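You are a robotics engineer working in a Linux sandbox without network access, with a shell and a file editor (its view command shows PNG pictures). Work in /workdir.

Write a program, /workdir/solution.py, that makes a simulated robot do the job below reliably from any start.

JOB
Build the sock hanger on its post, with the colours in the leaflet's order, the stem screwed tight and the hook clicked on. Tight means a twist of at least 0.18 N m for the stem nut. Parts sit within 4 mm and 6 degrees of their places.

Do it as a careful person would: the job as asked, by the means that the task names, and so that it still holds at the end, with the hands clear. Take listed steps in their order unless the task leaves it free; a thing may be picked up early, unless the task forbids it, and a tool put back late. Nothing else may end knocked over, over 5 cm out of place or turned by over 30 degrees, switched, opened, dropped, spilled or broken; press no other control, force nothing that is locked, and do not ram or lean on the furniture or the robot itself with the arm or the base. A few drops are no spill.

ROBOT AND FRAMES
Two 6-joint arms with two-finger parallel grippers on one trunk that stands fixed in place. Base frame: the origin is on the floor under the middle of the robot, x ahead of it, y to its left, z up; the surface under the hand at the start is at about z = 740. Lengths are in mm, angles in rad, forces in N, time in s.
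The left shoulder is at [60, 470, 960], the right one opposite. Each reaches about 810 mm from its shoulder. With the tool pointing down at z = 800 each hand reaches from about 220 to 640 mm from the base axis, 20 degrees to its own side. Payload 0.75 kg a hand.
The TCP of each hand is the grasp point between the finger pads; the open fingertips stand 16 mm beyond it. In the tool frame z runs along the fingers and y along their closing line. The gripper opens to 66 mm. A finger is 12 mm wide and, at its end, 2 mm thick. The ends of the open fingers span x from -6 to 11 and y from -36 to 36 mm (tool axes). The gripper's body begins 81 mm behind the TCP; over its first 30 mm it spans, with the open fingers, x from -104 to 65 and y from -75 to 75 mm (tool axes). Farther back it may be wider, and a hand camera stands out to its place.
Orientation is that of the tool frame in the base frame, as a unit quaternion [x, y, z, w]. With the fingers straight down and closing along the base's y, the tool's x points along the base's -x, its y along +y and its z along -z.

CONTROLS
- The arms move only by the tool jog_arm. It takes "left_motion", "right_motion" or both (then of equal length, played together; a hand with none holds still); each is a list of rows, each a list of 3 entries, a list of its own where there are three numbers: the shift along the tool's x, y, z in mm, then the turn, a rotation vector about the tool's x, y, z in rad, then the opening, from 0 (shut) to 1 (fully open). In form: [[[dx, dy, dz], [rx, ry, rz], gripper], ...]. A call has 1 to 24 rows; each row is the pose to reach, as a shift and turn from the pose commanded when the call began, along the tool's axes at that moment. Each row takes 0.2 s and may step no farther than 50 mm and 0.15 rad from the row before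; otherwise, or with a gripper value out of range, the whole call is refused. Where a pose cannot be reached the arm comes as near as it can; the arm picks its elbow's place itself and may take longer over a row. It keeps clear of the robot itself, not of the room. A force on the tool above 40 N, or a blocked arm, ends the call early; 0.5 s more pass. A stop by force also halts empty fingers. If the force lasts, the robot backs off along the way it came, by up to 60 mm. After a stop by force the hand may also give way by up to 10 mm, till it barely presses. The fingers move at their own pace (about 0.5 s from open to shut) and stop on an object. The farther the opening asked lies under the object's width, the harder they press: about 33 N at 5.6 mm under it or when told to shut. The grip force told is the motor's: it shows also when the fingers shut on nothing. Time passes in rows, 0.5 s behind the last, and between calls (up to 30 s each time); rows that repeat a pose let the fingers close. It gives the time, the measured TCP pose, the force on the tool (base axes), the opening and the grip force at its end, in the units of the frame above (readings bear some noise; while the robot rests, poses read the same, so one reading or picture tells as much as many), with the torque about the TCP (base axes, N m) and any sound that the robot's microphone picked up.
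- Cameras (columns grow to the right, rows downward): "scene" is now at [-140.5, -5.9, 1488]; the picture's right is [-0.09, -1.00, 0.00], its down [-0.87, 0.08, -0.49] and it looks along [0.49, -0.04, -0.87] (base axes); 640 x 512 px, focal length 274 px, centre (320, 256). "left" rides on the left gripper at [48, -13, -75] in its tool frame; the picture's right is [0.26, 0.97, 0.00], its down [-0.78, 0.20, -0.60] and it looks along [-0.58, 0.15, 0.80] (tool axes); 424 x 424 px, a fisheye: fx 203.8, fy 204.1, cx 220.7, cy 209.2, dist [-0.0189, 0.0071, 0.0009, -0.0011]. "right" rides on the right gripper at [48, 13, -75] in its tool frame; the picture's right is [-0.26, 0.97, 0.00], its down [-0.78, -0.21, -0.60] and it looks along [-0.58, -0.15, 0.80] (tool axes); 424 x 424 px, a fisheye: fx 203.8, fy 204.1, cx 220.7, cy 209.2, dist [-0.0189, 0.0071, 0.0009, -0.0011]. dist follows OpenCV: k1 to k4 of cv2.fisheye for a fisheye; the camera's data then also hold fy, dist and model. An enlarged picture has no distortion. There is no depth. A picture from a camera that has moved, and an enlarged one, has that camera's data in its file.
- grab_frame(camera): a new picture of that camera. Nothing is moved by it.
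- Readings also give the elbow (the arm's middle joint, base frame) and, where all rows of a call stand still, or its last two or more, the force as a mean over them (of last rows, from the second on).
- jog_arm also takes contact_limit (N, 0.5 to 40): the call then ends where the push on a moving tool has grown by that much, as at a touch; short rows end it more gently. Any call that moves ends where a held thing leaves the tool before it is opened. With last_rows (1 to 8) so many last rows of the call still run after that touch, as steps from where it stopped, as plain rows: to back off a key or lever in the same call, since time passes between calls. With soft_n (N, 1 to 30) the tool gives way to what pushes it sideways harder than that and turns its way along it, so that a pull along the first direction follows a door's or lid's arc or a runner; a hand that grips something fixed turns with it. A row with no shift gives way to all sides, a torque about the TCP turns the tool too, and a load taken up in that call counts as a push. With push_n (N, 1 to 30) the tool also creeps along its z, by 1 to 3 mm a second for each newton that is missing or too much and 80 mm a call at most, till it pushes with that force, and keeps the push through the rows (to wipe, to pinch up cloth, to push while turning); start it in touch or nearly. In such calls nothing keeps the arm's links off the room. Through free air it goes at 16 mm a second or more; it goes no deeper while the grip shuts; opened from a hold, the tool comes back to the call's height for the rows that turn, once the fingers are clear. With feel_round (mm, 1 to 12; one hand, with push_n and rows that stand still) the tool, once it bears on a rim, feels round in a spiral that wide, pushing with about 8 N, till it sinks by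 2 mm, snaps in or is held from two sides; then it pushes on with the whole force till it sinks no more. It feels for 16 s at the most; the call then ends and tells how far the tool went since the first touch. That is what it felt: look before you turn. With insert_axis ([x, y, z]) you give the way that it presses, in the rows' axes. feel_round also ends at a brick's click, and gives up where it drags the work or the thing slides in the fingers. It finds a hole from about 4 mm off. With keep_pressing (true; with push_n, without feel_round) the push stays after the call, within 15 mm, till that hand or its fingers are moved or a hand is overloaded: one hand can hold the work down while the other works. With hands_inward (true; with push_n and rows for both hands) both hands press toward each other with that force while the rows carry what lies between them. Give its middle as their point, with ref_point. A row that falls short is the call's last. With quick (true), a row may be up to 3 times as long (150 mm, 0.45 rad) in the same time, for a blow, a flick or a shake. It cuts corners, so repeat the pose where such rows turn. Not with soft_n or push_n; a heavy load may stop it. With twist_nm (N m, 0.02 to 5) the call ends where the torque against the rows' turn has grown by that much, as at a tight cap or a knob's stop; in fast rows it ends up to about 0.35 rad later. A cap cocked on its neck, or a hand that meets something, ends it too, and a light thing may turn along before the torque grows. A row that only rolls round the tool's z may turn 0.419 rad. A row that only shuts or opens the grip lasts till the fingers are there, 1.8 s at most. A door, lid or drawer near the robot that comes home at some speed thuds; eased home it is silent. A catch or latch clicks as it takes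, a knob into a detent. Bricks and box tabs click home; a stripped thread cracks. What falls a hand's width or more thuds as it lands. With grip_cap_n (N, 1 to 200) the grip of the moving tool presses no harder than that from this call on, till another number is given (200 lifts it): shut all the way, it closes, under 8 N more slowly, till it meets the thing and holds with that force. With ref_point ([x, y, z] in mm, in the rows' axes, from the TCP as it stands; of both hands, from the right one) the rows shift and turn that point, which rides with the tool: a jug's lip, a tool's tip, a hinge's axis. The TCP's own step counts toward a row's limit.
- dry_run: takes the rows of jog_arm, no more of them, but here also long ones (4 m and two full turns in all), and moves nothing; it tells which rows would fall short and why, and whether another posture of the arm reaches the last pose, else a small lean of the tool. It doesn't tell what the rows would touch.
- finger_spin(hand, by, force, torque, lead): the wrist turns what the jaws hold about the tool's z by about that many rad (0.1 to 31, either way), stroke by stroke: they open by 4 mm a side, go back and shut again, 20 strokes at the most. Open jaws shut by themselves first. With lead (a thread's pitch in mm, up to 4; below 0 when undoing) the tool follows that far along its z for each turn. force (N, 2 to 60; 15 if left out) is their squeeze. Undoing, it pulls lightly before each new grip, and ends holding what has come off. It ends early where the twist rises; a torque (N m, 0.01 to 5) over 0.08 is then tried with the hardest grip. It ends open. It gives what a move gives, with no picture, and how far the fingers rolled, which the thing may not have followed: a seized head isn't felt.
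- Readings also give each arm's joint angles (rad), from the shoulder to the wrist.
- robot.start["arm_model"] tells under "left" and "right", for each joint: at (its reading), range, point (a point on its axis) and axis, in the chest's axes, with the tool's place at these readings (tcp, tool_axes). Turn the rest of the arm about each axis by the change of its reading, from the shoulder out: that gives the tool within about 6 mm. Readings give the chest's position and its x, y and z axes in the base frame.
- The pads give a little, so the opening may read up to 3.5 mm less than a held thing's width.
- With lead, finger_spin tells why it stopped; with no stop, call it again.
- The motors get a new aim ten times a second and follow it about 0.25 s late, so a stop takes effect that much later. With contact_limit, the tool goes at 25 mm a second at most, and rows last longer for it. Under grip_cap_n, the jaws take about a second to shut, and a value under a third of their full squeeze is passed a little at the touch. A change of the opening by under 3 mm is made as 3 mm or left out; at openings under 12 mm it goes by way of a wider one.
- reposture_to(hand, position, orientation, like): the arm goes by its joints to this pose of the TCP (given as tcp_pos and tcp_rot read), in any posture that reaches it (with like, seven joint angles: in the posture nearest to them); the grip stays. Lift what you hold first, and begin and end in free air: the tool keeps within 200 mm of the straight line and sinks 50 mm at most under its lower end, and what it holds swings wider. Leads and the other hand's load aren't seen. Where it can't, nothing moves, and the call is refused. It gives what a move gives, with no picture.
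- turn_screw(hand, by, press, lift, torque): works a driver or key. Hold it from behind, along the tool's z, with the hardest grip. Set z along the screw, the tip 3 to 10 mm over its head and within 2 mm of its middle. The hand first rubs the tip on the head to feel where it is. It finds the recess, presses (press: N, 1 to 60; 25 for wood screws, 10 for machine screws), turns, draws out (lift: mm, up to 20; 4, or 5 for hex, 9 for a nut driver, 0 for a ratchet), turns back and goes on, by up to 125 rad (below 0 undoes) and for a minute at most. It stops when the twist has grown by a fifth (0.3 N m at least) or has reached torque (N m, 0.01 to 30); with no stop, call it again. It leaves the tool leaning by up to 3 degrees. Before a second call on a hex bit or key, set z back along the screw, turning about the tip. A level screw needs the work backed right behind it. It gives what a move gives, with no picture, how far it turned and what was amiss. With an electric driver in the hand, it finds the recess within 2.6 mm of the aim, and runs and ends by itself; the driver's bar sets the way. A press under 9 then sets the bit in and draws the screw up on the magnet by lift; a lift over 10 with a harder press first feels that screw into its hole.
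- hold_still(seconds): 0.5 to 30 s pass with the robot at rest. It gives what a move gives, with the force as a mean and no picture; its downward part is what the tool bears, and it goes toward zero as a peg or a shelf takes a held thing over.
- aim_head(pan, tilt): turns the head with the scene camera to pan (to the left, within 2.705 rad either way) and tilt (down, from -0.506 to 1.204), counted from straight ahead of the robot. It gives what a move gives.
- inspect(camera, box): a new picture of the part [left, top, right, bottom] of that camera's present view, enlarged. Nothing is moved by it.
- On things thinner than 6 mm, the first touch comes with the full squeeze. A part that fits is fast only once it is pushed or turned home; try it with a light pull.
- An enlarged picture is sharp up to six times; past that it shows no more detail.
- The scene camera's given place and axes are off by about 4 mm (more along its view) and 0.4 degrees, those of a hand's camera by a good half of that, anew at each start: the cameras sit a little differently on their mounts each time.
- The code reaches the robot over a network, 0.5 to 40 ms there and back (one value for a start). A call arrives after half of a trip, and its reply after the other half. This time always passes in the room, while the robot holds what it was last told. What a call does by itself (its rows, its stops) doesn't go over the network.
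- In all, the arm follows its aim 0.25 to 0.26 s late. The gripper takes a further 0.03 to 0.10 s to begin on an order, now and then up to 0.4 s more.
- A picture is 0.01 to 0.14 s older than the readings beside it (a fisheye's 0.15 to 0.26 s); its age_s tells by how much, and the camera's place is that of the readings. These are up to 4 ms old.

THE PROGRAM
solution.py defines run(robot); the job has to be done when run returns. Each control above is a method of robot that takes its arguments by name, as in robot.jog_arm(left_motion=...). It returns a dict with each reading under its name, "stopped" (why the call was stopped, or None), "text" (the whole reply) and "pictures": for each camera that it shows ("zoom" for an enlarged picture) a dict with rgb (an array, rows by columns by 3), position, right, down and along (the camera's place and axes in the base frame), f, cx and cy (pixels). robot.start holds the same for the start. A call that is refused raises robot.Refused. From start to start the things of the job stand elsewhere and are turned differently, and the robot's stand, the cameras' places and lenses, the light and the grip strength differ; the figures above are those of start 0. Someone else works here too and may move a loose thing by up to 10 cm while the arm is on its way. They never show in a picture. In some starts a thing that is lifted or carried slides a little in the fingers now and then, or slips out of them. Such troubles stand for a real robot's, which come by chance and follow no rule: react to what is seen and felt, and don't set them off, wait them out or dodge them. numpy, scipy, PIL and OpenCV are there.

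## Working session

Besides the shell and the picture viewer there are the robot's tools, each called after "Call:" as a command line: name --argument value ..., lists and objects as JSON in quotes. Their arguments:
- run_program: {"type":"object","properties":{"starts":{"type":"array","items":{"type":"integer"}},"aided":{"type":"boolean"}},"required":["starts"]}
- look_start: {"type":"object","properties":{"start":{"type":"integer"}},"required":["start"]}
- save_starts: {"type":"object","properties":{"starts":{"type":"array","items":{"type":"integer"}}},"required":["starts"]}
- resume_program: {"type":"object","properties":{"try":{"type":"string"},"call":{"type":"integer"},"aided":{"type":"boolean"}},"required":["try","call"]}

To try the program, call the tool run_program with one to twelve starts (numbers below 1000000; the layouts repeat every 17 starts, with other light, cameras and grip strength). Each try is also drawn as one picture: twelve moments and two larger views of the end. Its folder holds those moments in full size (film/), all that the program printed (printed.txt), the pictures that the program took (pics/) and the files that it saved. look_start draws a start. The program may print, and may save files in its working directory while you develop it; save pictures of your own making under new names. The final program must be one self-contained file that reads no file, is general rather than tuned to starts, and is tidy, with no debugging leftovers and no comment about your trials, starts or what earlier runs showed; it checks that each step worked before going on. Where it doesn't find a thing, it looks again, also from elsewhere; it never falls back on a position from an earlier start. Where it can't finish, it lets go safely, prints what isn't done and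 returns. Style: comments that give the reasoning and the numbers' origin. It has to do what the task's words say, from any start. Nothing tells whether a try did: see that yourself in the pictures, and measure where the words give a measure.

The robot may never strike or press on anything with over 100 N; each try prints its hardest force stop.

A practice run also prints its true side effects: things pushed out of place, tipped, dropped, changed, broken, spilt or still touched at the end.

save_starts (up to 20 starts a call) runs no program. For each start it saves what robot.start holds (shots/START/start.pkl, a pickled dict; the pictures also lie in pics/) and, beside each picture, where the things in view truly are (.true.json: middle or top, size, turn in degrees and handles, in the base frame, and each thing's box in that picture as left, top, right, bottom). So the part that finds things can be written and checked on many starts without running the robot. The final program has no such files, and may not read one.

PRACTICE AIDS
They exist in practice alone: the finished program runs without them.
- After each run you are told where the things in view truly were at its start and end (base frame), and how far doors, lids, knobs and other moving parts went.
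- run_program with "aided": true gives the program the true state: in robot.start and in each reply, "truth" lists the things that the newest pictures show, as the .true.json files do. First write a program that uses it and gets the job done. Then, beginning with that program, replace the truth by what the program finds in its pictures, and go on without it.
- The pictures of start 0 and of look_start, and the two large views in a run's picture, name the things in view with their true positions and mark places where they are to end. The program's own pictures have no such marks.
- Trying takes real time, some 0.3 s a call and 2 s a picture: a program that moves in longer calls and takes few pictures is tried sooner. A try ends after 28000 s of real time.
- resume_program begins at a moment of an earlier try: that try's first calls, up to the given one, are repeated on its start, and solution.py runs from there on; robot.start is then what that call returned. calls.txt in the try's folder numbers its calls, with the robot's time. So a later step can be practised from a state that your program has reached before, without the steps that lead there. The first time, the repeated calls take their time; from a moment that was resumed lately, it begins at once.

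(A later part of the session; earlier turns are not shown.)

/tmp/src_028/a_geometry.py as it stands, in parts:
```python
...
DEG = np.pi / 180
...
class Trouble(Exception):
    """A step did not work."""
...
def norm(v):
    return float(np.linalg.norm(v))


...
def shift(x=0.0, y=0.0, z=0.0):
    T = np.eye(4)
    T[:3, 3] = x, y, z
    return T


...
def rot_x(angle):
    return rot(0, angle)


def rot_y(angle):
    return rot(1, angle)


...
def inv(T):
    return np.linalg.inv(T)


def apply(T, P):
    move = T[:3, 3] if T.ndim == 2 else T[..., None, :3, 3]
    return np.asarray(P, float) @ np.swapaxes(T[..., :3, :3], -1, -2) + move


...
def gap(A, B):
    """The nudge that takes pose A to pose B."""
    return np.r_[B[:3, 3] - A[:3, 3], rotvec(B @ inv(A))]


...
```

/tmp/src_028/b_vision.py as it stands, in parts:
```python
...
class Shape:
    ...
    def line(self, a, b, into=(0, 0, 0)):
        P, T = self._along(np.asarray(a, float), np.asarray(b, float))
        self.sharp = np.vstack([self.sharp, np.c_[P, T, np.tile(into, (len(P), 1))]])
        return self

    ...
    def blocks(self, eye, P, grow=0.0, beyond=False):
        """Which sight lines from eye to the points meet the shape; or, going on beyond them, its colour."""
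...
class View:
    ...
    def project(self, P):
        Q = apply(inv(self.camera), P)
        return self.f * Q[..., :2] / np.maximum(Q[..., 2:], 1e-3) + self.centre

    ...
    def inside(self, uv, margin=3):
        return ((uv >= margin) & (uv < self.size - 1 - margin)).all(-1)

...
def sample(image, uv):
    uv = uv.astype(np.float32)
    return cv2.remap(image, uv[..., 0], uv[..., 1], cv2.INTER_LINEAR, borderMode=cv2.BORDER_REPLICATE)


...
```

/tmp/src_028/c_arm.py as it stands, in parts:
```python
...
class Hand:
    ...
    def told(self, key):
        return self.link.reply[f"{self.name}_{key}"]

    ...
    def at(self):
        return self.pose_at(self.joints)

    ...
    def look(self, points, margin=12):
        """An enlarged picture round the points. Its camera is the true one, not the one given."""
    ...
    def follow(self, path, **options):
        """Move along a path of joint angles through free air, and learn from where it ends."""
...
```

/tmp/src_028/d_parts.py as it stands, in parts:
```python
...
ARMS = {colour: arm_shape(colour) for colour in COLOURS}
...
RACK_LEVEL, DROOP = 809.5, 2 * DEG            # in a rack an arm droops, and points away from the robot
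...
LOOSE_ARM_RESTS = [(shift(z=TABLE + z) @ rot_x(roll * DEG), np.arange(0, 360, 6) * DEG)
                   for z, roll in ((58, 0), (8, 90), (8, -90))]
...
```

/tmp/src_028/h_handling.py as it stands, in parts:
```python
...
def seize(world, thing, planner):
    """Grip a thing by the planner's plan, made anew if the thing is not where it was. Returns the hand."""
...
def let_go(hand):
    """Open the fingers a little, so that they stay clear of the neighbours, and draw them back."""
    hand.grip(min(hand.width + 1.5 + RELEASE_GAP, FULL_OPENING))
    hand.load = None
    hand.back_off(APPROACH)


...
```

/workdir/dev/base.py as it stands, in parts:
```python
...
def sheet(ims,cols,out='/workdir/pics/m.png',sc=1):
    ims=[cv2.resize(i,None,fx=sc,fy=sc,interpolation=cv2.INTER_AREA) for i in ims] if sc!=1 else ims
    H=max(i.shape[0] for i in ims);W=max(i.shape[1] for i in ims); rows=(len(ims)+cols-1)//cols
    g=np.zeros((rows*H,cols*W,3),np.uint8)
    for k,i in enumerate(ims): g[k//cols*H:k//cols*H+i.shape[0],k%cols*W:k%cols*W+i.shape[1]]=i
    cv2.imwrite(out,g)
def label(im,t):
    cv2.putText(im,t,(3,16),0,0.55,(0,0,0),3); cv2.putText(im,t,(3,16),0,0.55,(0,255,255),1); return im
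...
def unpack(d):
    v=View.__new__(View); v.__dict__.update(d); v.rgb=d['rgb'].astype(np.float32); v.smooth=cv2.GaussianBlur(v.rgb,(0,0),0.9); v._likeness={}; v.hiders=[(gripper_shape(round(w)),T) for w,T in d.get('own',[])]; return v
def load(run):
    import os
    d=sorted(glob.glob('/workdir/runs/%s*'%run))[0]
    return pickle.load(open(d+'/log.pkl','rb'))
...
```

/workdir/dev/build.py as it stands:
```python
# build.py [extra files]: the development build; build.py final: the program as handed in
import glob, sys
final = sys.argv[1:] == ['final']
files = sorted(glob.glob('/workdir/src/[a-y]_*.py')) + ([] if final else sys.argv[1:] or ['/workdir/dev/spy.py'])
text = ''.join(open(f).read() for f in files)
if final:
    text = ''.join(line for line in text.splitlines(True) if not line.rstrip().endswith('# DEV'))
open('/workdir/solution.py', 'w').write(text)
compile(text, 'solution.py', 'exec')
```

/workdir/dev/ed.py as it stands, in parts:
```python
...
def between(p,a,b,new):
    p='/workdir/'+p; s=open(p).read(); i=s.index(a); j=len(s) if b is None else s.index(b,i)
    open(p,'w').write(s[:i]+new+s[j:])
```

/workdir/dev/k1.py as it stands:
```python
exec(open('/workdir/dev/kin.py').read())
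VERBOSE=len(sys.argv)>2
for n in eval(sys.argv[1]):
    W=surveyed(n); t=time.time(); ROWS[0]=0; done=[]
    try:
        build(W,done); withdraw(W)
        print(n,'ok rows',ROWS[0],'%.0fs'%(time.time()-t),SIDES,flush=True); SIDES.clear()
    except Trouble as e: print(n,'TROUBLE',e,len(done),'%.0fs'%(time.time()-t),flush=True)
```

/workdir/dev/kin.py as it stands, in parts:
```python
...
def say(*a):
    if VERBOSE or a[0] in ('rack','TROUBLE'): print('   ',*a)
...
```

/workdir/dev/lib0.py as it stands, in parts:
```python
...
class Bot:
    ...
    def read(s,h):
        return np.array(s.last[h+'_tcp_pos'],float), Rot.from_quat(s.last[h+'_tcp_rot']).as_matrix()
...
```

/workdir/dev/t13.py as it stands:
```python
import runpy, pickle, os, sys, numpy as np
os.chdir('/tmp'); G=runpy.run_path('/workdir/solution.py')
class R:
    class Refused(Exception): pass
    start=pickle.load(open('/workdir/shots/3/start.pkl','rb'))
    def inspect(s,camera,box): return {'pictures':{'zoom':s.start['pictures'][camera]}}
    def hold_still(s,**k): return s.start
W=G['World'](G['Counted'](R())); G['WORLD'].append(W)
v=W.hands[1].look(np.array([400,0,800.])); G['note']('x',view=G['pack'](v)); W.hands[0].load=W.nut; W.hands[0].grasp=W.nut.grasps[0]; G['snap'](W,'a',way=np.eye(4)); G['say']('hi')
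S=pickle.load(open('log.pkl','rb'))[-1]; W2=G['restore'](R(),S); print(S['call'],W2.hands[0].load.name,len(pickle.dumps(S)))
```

```bash
cd /workdir; cat runs/029_start312/say.txt; cat > /tmp/v.py <<'EOF'
exec(open('/workdir/dev/base.py').read())
L=[e for e in load('029') if e['tag']=='lift']
ims=[]
for e in L:
    for k in ('after','head'):
        im=e[k]['rgb'][:,:,::-1].copy(); im=cv2.resize(im,(320,320) if k=='after' else (400,320)); ims.append(label(im,e['name']))
sheet(ims,4)
EOF
python3 /tmp/v.py
```

```text
 813 plan pink peg arm left [96,7/+0t] 4.4 
 836 sight pink peg arm 2 0.80 [ 1.87  3.37 -4.18] mm [ 0.73 -0.13  0.77] deg
 843 close left width 10.8 [-1.68 -1.99 -0.42] mm [ 0.43 -0.46 -0.18] deg
 845 old left [-2.31  1.47 26.97] mm [0.43 0.76 0.03] deg [5.8, -4.8, -5.7] 10.8
 852 right left [-1.4   0.75 14.02] mm [-0.02 -1.73 -0.2 ] deg [1.1, -1.4, -1.5] 10.8
 857 droop left [-0.94  0.64 10.  ] mm [0.29 2.14 0.  ] deg [4.9, -2.9, -5.1] 10.8
 863 roll left [-0.59 -0.39 11.46] mm [ 3.03 -2.01 -0.14] deg [5.5, -4.3, -4.5] 10.8
 869 right left [-0.8   0.37 14.41] mm [-0.15 -1.95 -0.16] deg [2.5, -2.2, -1.2] 10.8
 879 plan pink peg arm right [3,9/-10o] 2.6 
 887 sight pink peg arm 2 0.78 [-0.29 -0.86  0.43] mm [ 0.18 -1.05  0.26] deg
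 894 close right width 10.8 [-1.97  0.01  0.82] mm [-0.03 -0.33 -0.02] deg
 896 old right [ 2.27 -0.46 35.3 ] mm [-0.1  -0.77 -0.11] deg [-1.4, -0.3, -2.1] 10.8
 902 right right [ 1.18  0.01 15.54] mm [-0.11 -2.37  0.24] deg [-2.0, -0.2, -0.3] 10.8
 908 droop right [ 0.91 -0.14 14.74] mm [0.1  1.61 0.08] deg [0.1, -0.3, -2.0] 10.8
 914 roll right [-1.33 -0.58 13.23] mm [ 2.56 -2.02 -0.04] deg [4.6, 0.8, -4.8] 10.8
 920 right right [ 0.6   0.22 13.94] mm [-0.09 -2.08  0.18] deg [0.4, 0.1, -2.1] 10.8
```

View /workdir/pics/m.png

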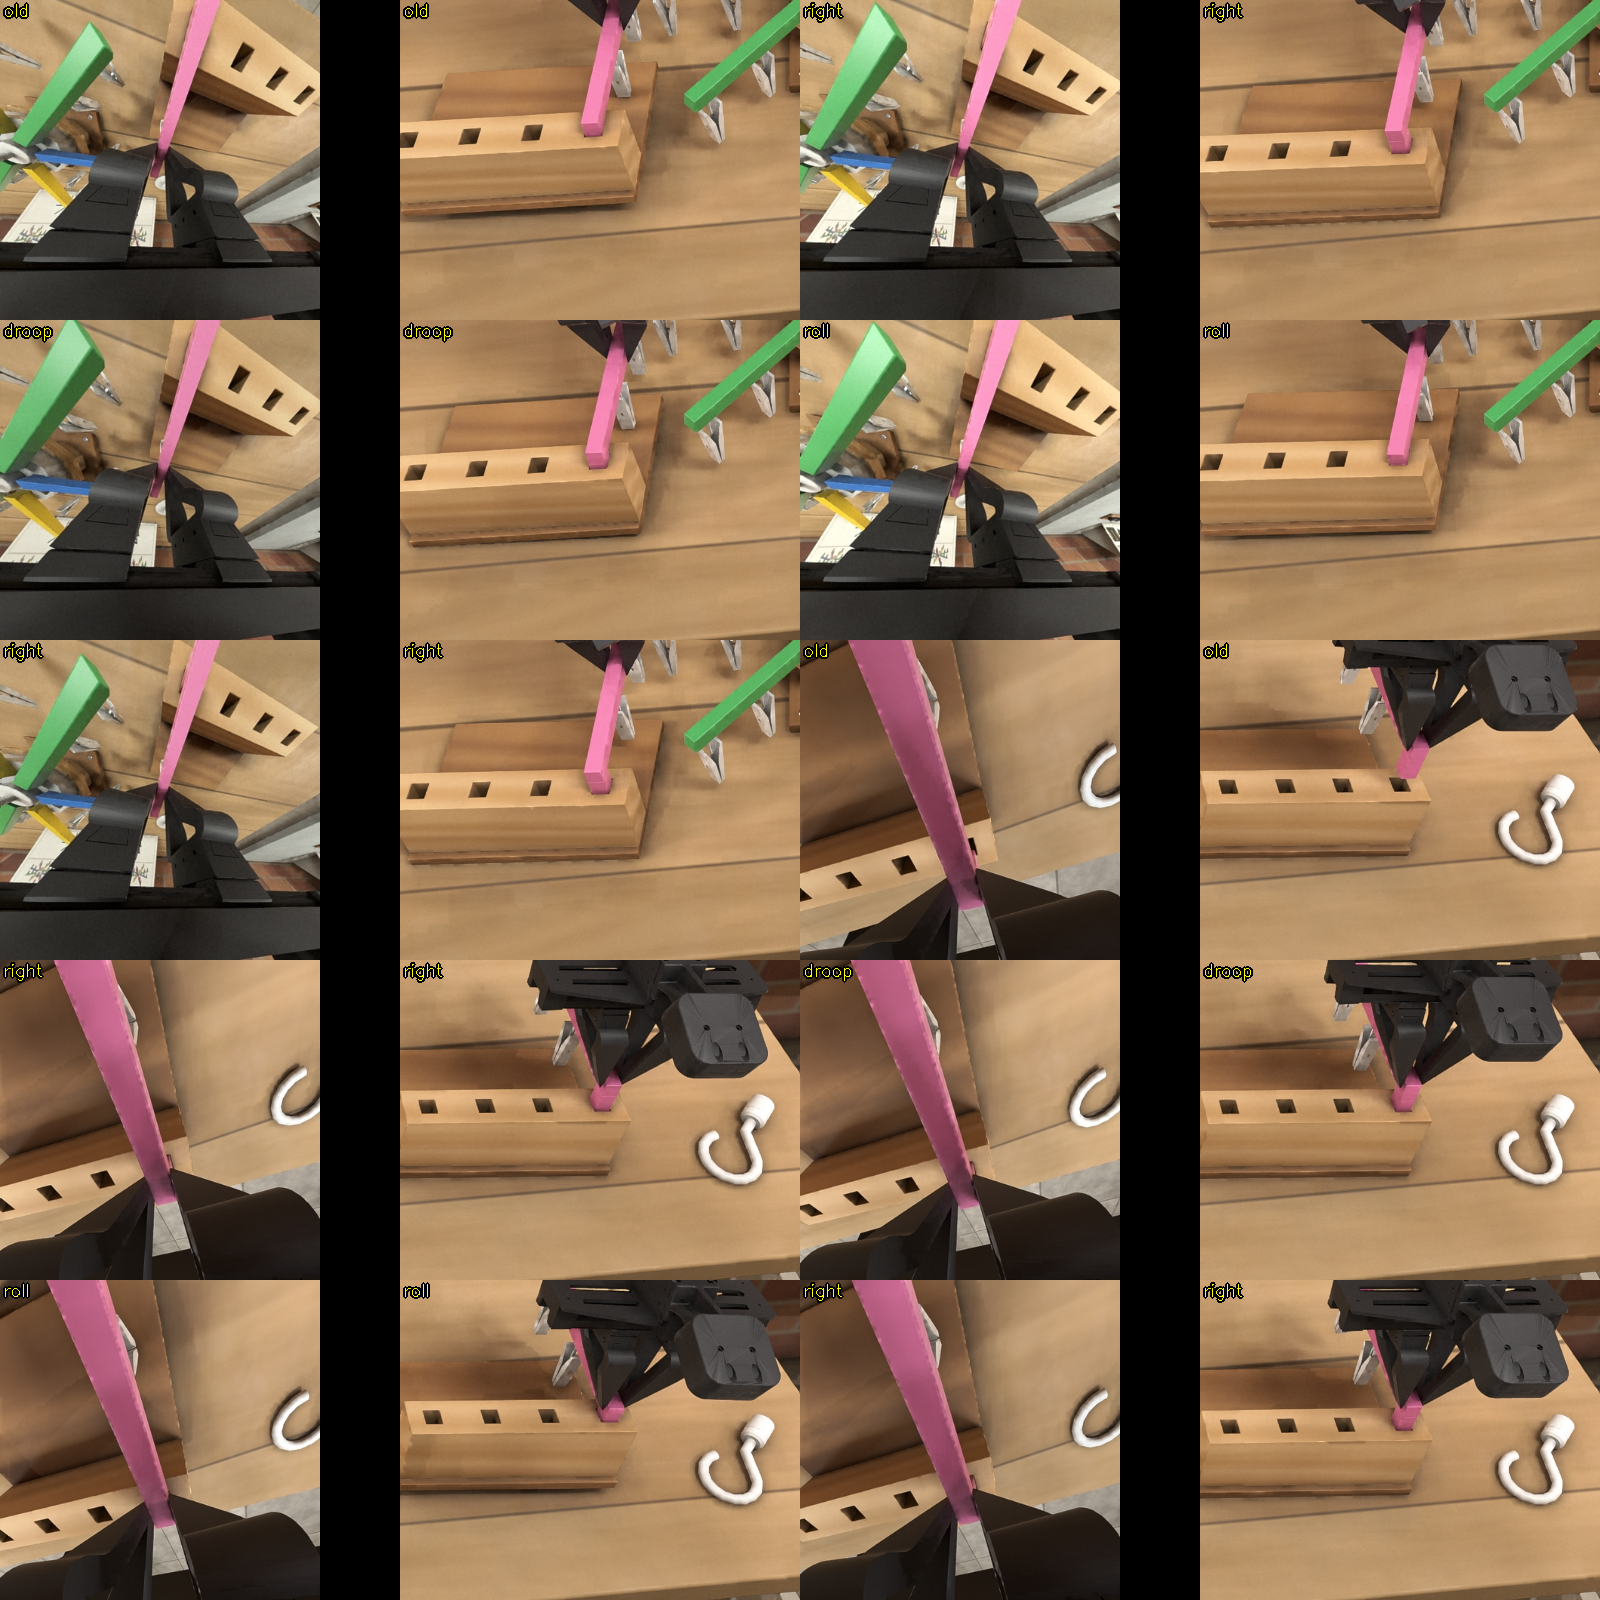

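```bash
cd /workdir; cat > /tmp/v.py <<'EOF'
exec(open('/workdir/dev/base.py').read())
L=[e for e in load('029') if e['tag']=='lift']
ims=[]
for n,e in enumerate(L):
    b,a=unpack(e['before']),unpack(e['after']); T=e['T']; was,now=e['was'],e['now']
    sgn=1
    ys=np.arange(-22,100,1.5) if n<5 else np.arange(-22,100,1.5)
    spots=apply(T@rot_y(-DROOP),list(itertools.product(np.arange(-16,17,1.5),ys,[-1.5])))
    moved=apply(now@inv(was),spots)
    def clear(view,P,Tarm):
        eye=view.camera[:3,3]
        return view.inside(view.project(P))&~np.any([s.blocks(apply(inv(U),eye),apply(inv(U),P),3) for s,U in view.hiders+[(ARMS['pink'],Tarm)]],0)
    ok=clear(b,spots,T)&clear(a,spots,now@inv(was)@T)
    g=[sample(v.smooth.mean(2),v.project(P[ok])[None])[0] for v,P in ((b,spots),(a,spots),(a,moved))]
    print(e['name'],ok.sum(),np.corrcoef(np.log(g))[0,1:])
    im=e['before']['rgb'][:,:,::-1].copy()
    for u,v in b.project(spots[ok])[::7]: cv2.circle(im,(int(u),int(v)),1,(255,0,0),-1)
    ims.append(cv2.resize(im,(400,400)))
sheet(ims[::5],2)
EOF
python3 /tmp/v.py
```

```text
old 1191 [-0.17  0.51]
right 1247 [ 0.94 -0.06]
droop 1276 [0.52 0.36]
roll 1257 [-0.07  0.84]
right 1246 [ 0.97 -0.06]
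old 665 [0.88 0.08]
right 688 [ 0.94 -0.12]
droop 692 [ 0.93 -0.13]
roll 692 [-0.34  0.61]
right 686 [ 0.97 -0.1 ]
```

View /workdir/pics/m.png

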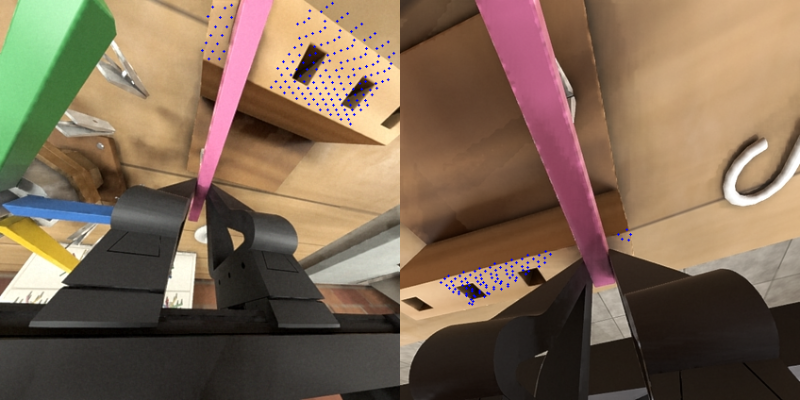

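```bash
cd /workdir; python3 - <<'EOF'
exec(open('/workdir/dev/ed.py').read())
between('src/h_handling.py','def pick(world, thing, planner):','def let_go(hand):','''def comes_along(hand, spots, before, was):
    """How much better a surface's spots suit having moved with the hand than having stayed (-2 to 2).

    before is a picture of them, taken with the tool at was.
    """
    moved = apply(hand.at @ inv(was), spots)
    after = hand.look(np.vstack([spots, moved]), 4)
    shown = np.ones(len(spots), bool)
    for view, tool in ((before, was), (after, hand.at)):
        shown &= view.inside(view.project(spots))
        for shape, T in view.hiders + [(hand.load.shape, tool @ hand.load.held)]:
            shown &= ~shape.blocks(apply(inv(T), view.camera[:3, 3]), apply(inv(T), spots), 3)
    if shown.sum() < 50:
        return -2.0
    lights = [sample(view.smooth.mean(2), view.project(P[shown])[None])[0]
              for view, P in ((before, spots), (after, spots), (after, moved))]
    stayed, carried = np.corrcoef(np.log(np.array(lights) + 10))[0, 1:]
    say('  rack', shown.sum(), '%.2f %.2f' % (stayed, carried), hand.told('force'))  # DEV
    return carried - stayed


def draw_out(world, hand, T, pieces):
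    """Draw the load, a peg arm at T, so far out of its rack that it can no longer jam.

    Its droop takes up all the play, and a cocked tenon lifts the rack. So it is set upright first.
    If the rack comes along all the same, it is lowered, and the tenon is leant another way.
    """
    top = list(itertools.product(np.arange(-16, 17, 1.5), np.arange(-22, 22, 1.5), [-1.5]))
    spots = np.vstack([apply(piece.T, top) for piece in pieces])
    for roll, pitch in ((0, 0), (1.5, 0), (-1.5, 0), (0, -1.5), (0, 1.5)):
        was, before = hand.at, hand.look(spots, 4)
        upright = T @ rot_x(roll * DEG) @ rot_y(pitch * DEG - DROOP) @ inv(hand.load.held)
        hand.follow(np.vstack([hand.line(upright, 3), hand.line(shift(z=14) @ upright, 5, upright)]))
        if comes_along(hand, spots, before, was) < (0 if roll or pitch else -0.3):
            return
        hand.follow(hand.line(was, 4))
    hand.load.T = T
    let_go(hand)
    raise Trouble("a peg arm sticks in its rack")


def pick(world, thing, planner):
    hand = seize(world, thing, planner)
    T, start = thing.T, hand.at
    hand.load, hand.grasp, thing.T = thing, thing.plan.grasp, None
    pieces = [piece for piece in world.racks if piece.T is not None and norm(gap(piece.T, T)[:3]) < 100]
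    if thing in world.arms and any(norm(gap(piece.T, T)[:3]) < 12 for piece in pieces):
        draw_out(world, hand, T, pieces)
    if thing.racked:
        thing.racked, thing.rests = False, LOOSE_ARM_RESTS
    hand.follow(hand.line(shift(z=32 + start[2, 3] - hand.at[2, 3]) @ hand.at, 8))


''')
EOF
echo "def comes_along(*a): return -1" >> dev/kin.py
for r in runs/*; do if [ -f $r/say.txt ]; then grep -B3 -A5 -E "HEARD.*(left the tool|thud)" $r/say.txt | cut -c1-150 | sed "s|^|${r#runs/}: |"; fi; done | head -230
```

```text
027_start306: 1182   push 24 [-2.49  1.33 -0.7 ] [6.5, 7.6, 24.3] 16.8
027_start306: 1183   push 27 [-2.49  1.32 -0.7 ] [6.9, 9.3, 27.0] 16.8
027_start306: 1184   push 30 [-2.62  1.19 -0.81] [9.5, 13.2, 29.4] 16.8
027_start306: 1186 HEARD thud None
027_start306: 1189 measure [0.03 0.09 0.67 0.74] [257 287 110 250] tool [-0.31 -1.04  1.49] mm [-1.61 -0.12 -0.54] deg part [  0.02  -0.34 -14.79] mm [ 0.37 -4.28  
027_start306: 1189 watch 270 45
027_start306: 1193 measure [0.03 0.01 0.68 0.71] [259 278 112 248] tool [-0.34 -0.78  0.96] mm [-1.61 -0.15 -0.8 ] deg part [  0.17  -0.66 -11.98] mm [ 1.42 -3.65  
027_start306: 1193 watch 300 25
027_start306: 1197 measure [0.02 0.03 0.68 0.7 ] [275 300 111 242] tool [-0.37 -0.8   0.15] mm [-1.34 -0.22 -0.09] deg part [ 0.53  0.18 -9.15] mm [-0.99  0.43 -0.2
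027_start310:  254 plan green peg arm left [3,9/-15o] 1.8 
027_start310:  265 sight green peg arm 2 0.76 [ 1.39 -1.97 -2.31] mm [-0.49 -0.71  0.21] deg
027_start310:  271 close left width 10.9 [0.39 0.05 0.13] mm [ 0.1  -0.01 -0.07] deg
027_start310:  272 HEARD None stopped in row 5 (left hand): the held thing left the tool; the commanded pose is now the measured one
027_start310:  272 TROUBLE the left arm was stopped: stopped in row 5 (left hand): the held thing left the tool; the commanded pose is now the measured one 
027_start310:  292 plan green peg arm left [17,9/-20o] 2.4 
027_start310:  303 sight green peg arm 2 0.77 [-14.21 -10.8   14.81] mm [-0.25  2.15  0.66] deg
027_start310:  303 plan green peg arm left [3,9/-15o] 1.3 
027_start310:  306 sight green peg arm 2 0.79 [ 0.03  0.01 -0.24] mm [-0.01 -1.34  0.49] deg
027_start310: --
027_start310: 1305 close right width 16.9 [-0.29 -0.02 -1.52] mm [-0.28 -0.03  0.1 ] deg
027_start310: 1307 way 11 [0.22 0.23 0.23 0.23 0.32 0.4  0.41 0.53 1.09]
027_start310: 1311 DRY right hand would fall short: row 15 (row 15: joint 2 at its end (1 is at the shoulder); short by 28.0 mm and 5.131 rad; another posture of th
027_start310: 1316 HEARD None stopped in row 16 (right hand): the held thing left the tool; the commanded pose is now the measured one
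027_start310: 1316 TROUBLE the right arm was stopped: stopped in row 16 (right hand): the held thing left the tool; the commanded pose is now the measured one 
027_start310: 1330 plan hook right [0,13/-16t] 0.9 
027_start310: 1336 sight hook 2 0.74 [-0.52  1.34  0.48] mm [10.63 -8.14  0.89] deg
027_start310: 1336 plan hook right [-0,13/+16o] 0.9 
027_start310: 1340 sight hook 2 0.65 [0.49 0.23 0.25] mm [ 0.93 -0.33 -0.08] deg
028_start312:  104 plan hook right [0,12/-180o] 3.0 [ 367.25 -593.48]
028_start312:  121 sight hook 2 0.79 [-2.65 -0.46  0.14] mm [-0.21  0.64  0.16] deg
028_start312:  126 close right width 17.0 [ 0.24 -0.9   0.2 ] mm [ 0.21  0.13 -0.19] deg
028_start312:  128 HEARD None stopped in row 7 (right hand): the held thing left the tool; the commanded pose is now the measured one
028_start312:  128 TROUBLE the right arm was stopped: stopped in row 7 (right hand): the held thing left the tool; the commanded pose is now the measured one 
028_start312:  145 plan hook right [0,12/-180o] 3.0 [ 367.27 -593.49]
028_start312:  159 sight hook 2 0.80 [-2.42 -0.52  1.24] mm [-0.04  1.12  0.19] deg
028_start312:  164 close right width 17.0 [0.6  0.23 0.35] mm [0.21 0.07 0.12] deg
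028_start312:  179 rack green peg arm [-4.09] [ 0 15  5] [14.] 8.0
```

```bash
cd /workdir; for r in runs/*; do f=$r/printed.txt; [ -f $f ] && grep -H -E "left the tool|thud" $f | cut -c1-200; done | head -40; echo; for r in runs/*; do f=$r/say.txt; [ -f $f ] && grep -H -E "left the tool|thud" $f | grep -v TROUBLE | cut -c1-160; done | head; ls runs | wc -l; ls runs/*/say.txt | wc -l; grep -l "has slid" runs/*/say.txt; grep -c "^ *[0-9]* close" runs/*/say.txt | awk -F: '{s+=$2} END {print s}'
```

```text
runs/016_start3/printed.txt: 464 TROUBLE the right arm was stopped: stopped in row 6 (right hand): the held thing left the tool; the commanded pose is now the measured one
runs/027_start310/printed.txt:Trying again, since the left arm was stopped: stopped in row 5 (left hand): the held thing left the tool; the commanded pose is now the measured one.
runs/027_start310/printed.txt:Trying again, since the right arm was stopped: stopped in row 16 (right hand): the held thing left the tool; the commanded pose is now the measured one.
runs/028_start312/printed.txt:Trying again, since the right arm was stopped: stopped in row 7 (right hand): the held thing left the tool; the commanded pose is now the measured one.

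runs/021_start1/say.txt: 595    push 12 [-23.41  -7.63 -49.17] tilt [11.36 -5.98] lag [0 0 0 0 0 0] F [-0.9 -2.6  0.6] M [0.3  0.18 0.2 ] w 0.0  stopped in row 
runs/021_start1/say.txt: 595 right joints allow a turn about the tool's z of: [1.222, -4.712] | chest position: [-0.2, -0.2, 960.1] | chest axes: [[1.0, 0.0, 0.
runs/027_start306/say.txt:1186 HEARD thud None
runs/027_start310/say.txt: 272 HEARD None stopped in row 5 (left hand): the held thing left the tool; the commanded pose is now the measured one
runs/027_start310/say.txt:1316 HEARD None stopped in row 16 (right hand): the held thing left the tool; the commanded pose is now the measured one
runs/028_start312/say.txt: 128 HEARD None stopped in row 7 (right hand): the held thing left the tool; the commanded pose is now the measured one
74
35
runs/024_start204/say.txt
runs/024_start220/say.txt
runs/027_start302/say.txt
runs/027_start310/say.txt
runs/028_start316/say.txt
387
```

```bash
cd /workdir; export OMP_NUM_THREADS=1 OPENBLAS_NUM_THREADS=1; python3 dev/build.py && python3 dev/t13.py 2>&1 | tail -3; timeout 500 python3 dev/k1.py '[6]' | tail; grep -B12 -A6 "no free way" runs/028_start322/say.txt | cut -c1-170; grep -B8 -A14 "cannot take" runs/028_start316/say.txt | cut -c1-170
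```

```text
1 stem nut 6895
    rack green peg arm [-5.45] [ 0 10 10] [14.] 8.0
    stroke left 16 lean 30
The stem nut is down, and tightened with 1.00 N m.
6 ok rows 3767 78s [68, 57, 43, 43, 28, 72, 57, 57, 43, 28, 23]
 954 plan stem nut right [3,32/+70o] 0.5 
 962 sight stem nut 2 0.67 [3.38 0.79 1.51] mm [-0.37 -1.68  0.27] deg
 969 close right width 25.7 [ 0.24 -1.35  0.54] mm [0.18 0.12 0.07] deg
 971 way 2 [0.2  0.21 0.32 0.38]
 983 watch 270 15
 989 measure [0.63 0.73 0.6  0.7 ] [156 213 114 191] tool [0.8  2.27 1.56] mm [ 0.8   0.88 -1.09] deg part [-1.13 -0.48  3.88] mm [ 1.73 -2.58  0.1 ] deg
 995 measure [0.65 0.7  0.56 0.72] [155 205  92 176] tool [-0.07 -0.25 -0.8 ] mm [ 0.11  0.32 -0.72] deg part [ 0.46 -0.14  0.1 ] mm [ 0.15 -0.12  0.1 ] deg
 995 watch 330 15
1009 measure2 [0.69 0.74 0.72 0.65] [203  74 178 180] tool [-0.71  0.27 -0.07] mm [-0.61 -0.2   0.28] deg part [-0.56 -0.34  0.03] mm [-0.35  0.4   0.09] deg
1014   deep [-0.65 -0.09  7.89] mm [ 0.06 -0.03 19.78] deg
1016 measure [0.65 0.73 0.62 0.62] [155  76  89  90] tool [0.72 0.48 0.12] mm [-1.16  0.72  2.26] deg part [0.43 0.17 0.28] mm [ 0.29 -0.59 -0.13] deg
1022 measure [0.75 0.75 0.64 0.68] [201 230  88 160] tool [-0.41 -0.03  1.72] mm [ 0.76 -0.92  2.5 ] deg part [ 1.03  0.53 -0.09] mm [-0.49 -0.94  0.02] deg
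1040 TROUBLE no free way for the right hand 
1053 measure [0.   0.   0.03 0.  ] [ 0  0 55  0] tool [-2.14 -5.65  8.79] mm [ 0.71 -0.39 -0.06] deg part [0. 0. 0.] mm [0. 0. 0.] deg
1060 stroke right 19 lean 20 left 0.0
1073   frictions [ 0.04  0.05  0.05  0.08  0.01  0.    0.   -0.04 -0.01  0.    0.06  0.04  0.07  0.07  0.1   0.06  0.09  0.13]
1094   twists -0.5 [-0.01  0.04  0.01 -0.01  0.02  0.05  0.05  0.05 -0.01  0.11 -0.01  0.06  0.01  0.03  0.06  0.07  0.05  0.06] 26.1 [ 0.65  0.54 -3.22] [-0.34  2.47 -4.
1116   twists -1.0 [ 0.03  0.06  0.01 -0.04  0.03  0.01  0.    0.06  0.01  0.01  0.07  0.04  0.01  0.02 -0.01  0.07  0.04  0.02] 25.7 [ 0.61  0.7  -0.45] [-0.5   1.97 -1.
1138   twists -1.5 [-0.02  0.02  0.03  0.02  0.08  0.05  0.01  0.02  0.    0.04  0.04  0.06  0.01  0.03  0.    0.04  0.05  0.04] 26.1 [ 0.46  0.32 -0.28] [-0.45  2.94 -1.
 982 watch 15 25
 990 measure2 [0.78 0.72 0.6  0.6 ] [140 154 115  46] tool [-0.81 -0.3  -0.61] mm [ 0.65  0.44 -1.05] deg part [-0.66 -0.5  -0.25] mm [-0.34  0.7  -0.52] deg
1002   deep [-4.07 -1.4  17.24] mm [-0.57  0.66 -0.45] deg
1002 measure [0.66 0.75 0.62 0.49] [ 39 120  54  18] tool [0.99 0.19 0.49] mm [-0.19 -0.48  1.65] deg part [-3.09 -4.01  1.29] mm [-7.69  6.76 -0.48] deg
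1006 way 1 [1.7  2.15 2.5 ]
1014 watch 255 15
1020 measure [0.67 0.71 0.61 0.63] [39 61 60 92] tool [ 1.35  1.57 -0.26] mm [ 0.34 -0.61 -0.23] deg part [-0.04  0.55  0.49] mm [ 0.86 -0.41  0.42] deg
1020 TROUBLE the pink peg arm has slid in the fingers 
1032 TROUBLE the other hand cannot take the pink peg arm 
1042 DRY right hand would fall short: row 22 (row 22: joint 2 at its end (1 is at the shoulder); short by 21.0 mm and 4.451 rad; another posture of the arm reaches the la
1065 plan pink peg arm right [3,9/-25o] 1.1 
1070 sight pink peg arm 2 0.77 [1.57 0.79 0.21] mm [-1.58 -1.63  0.64] deg
1077 close right width 10.9 [-1.7  -0.03 -2.51] mm [ 0.01 -0.1   0.15] deg
1078 way 0 [1.08 1.08 1.39 1.41 1.41 1.73 1.88 1.88]
1084 watch 255 25
1090 measure [0.71 0.72 0.57 0.6 ] [82 66 57 83] tool [-0.21 -0.01 -0.29] mm [ 0.93 -0.81 -0.11] deg part [-0.48 -0.21 -0.72] mm [ 0.33  0.3  -0.45] deg
1095 measure [0.7  0.67 0.45 0.53] [89 64 60 66] tool [-0.72 -0.3   1.39] mm [ 0.23 -0.23  0.05] deg part [ 0.74  0.21 -0.74] mm [ 0.14 -0.02 -0.04] deg
1103 watch 315 15
1111 measure2 [0.68 0.77 0.44 0.6 ] [ 70 105  68  93] tool [-1.34  1.98 -1.16] mm [0.26 0.5  0.4 ] deg part [ 0.03  0.43 -0.33] mm [0.26 0.14 0.16] deg
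1117 measure [0.71 0.78 0.48 0.65] [ 87 100  60  91] tool [ 1.96 -1.7   0.05] mm [-1.    0.08 -0.7 ] deg part [-1.2  -0.34  1.18] mm [ 0.15  0.37 -0.24] deg
1117 watch 15 25
1127 measure2 [0.76 0.75 0.6  0.57] [105 153  95  55] tool [-0.83 -0.47  0.05] mm [ 0.45  0.05 -1.  ] deg part [-0.42 -0.27  0.05] mm [ 0.    0.17 -0.38] deg
1133 measure [0.7  0.77 0.47 0.49] [ 90 150  51  37] tool [ 0.59  0.26 -0.45] mm [-0.59 -0.08  0.82] deg part [-0.45 -0.11  1.27] mm [-0.13 -0.71  0.58] deg
```

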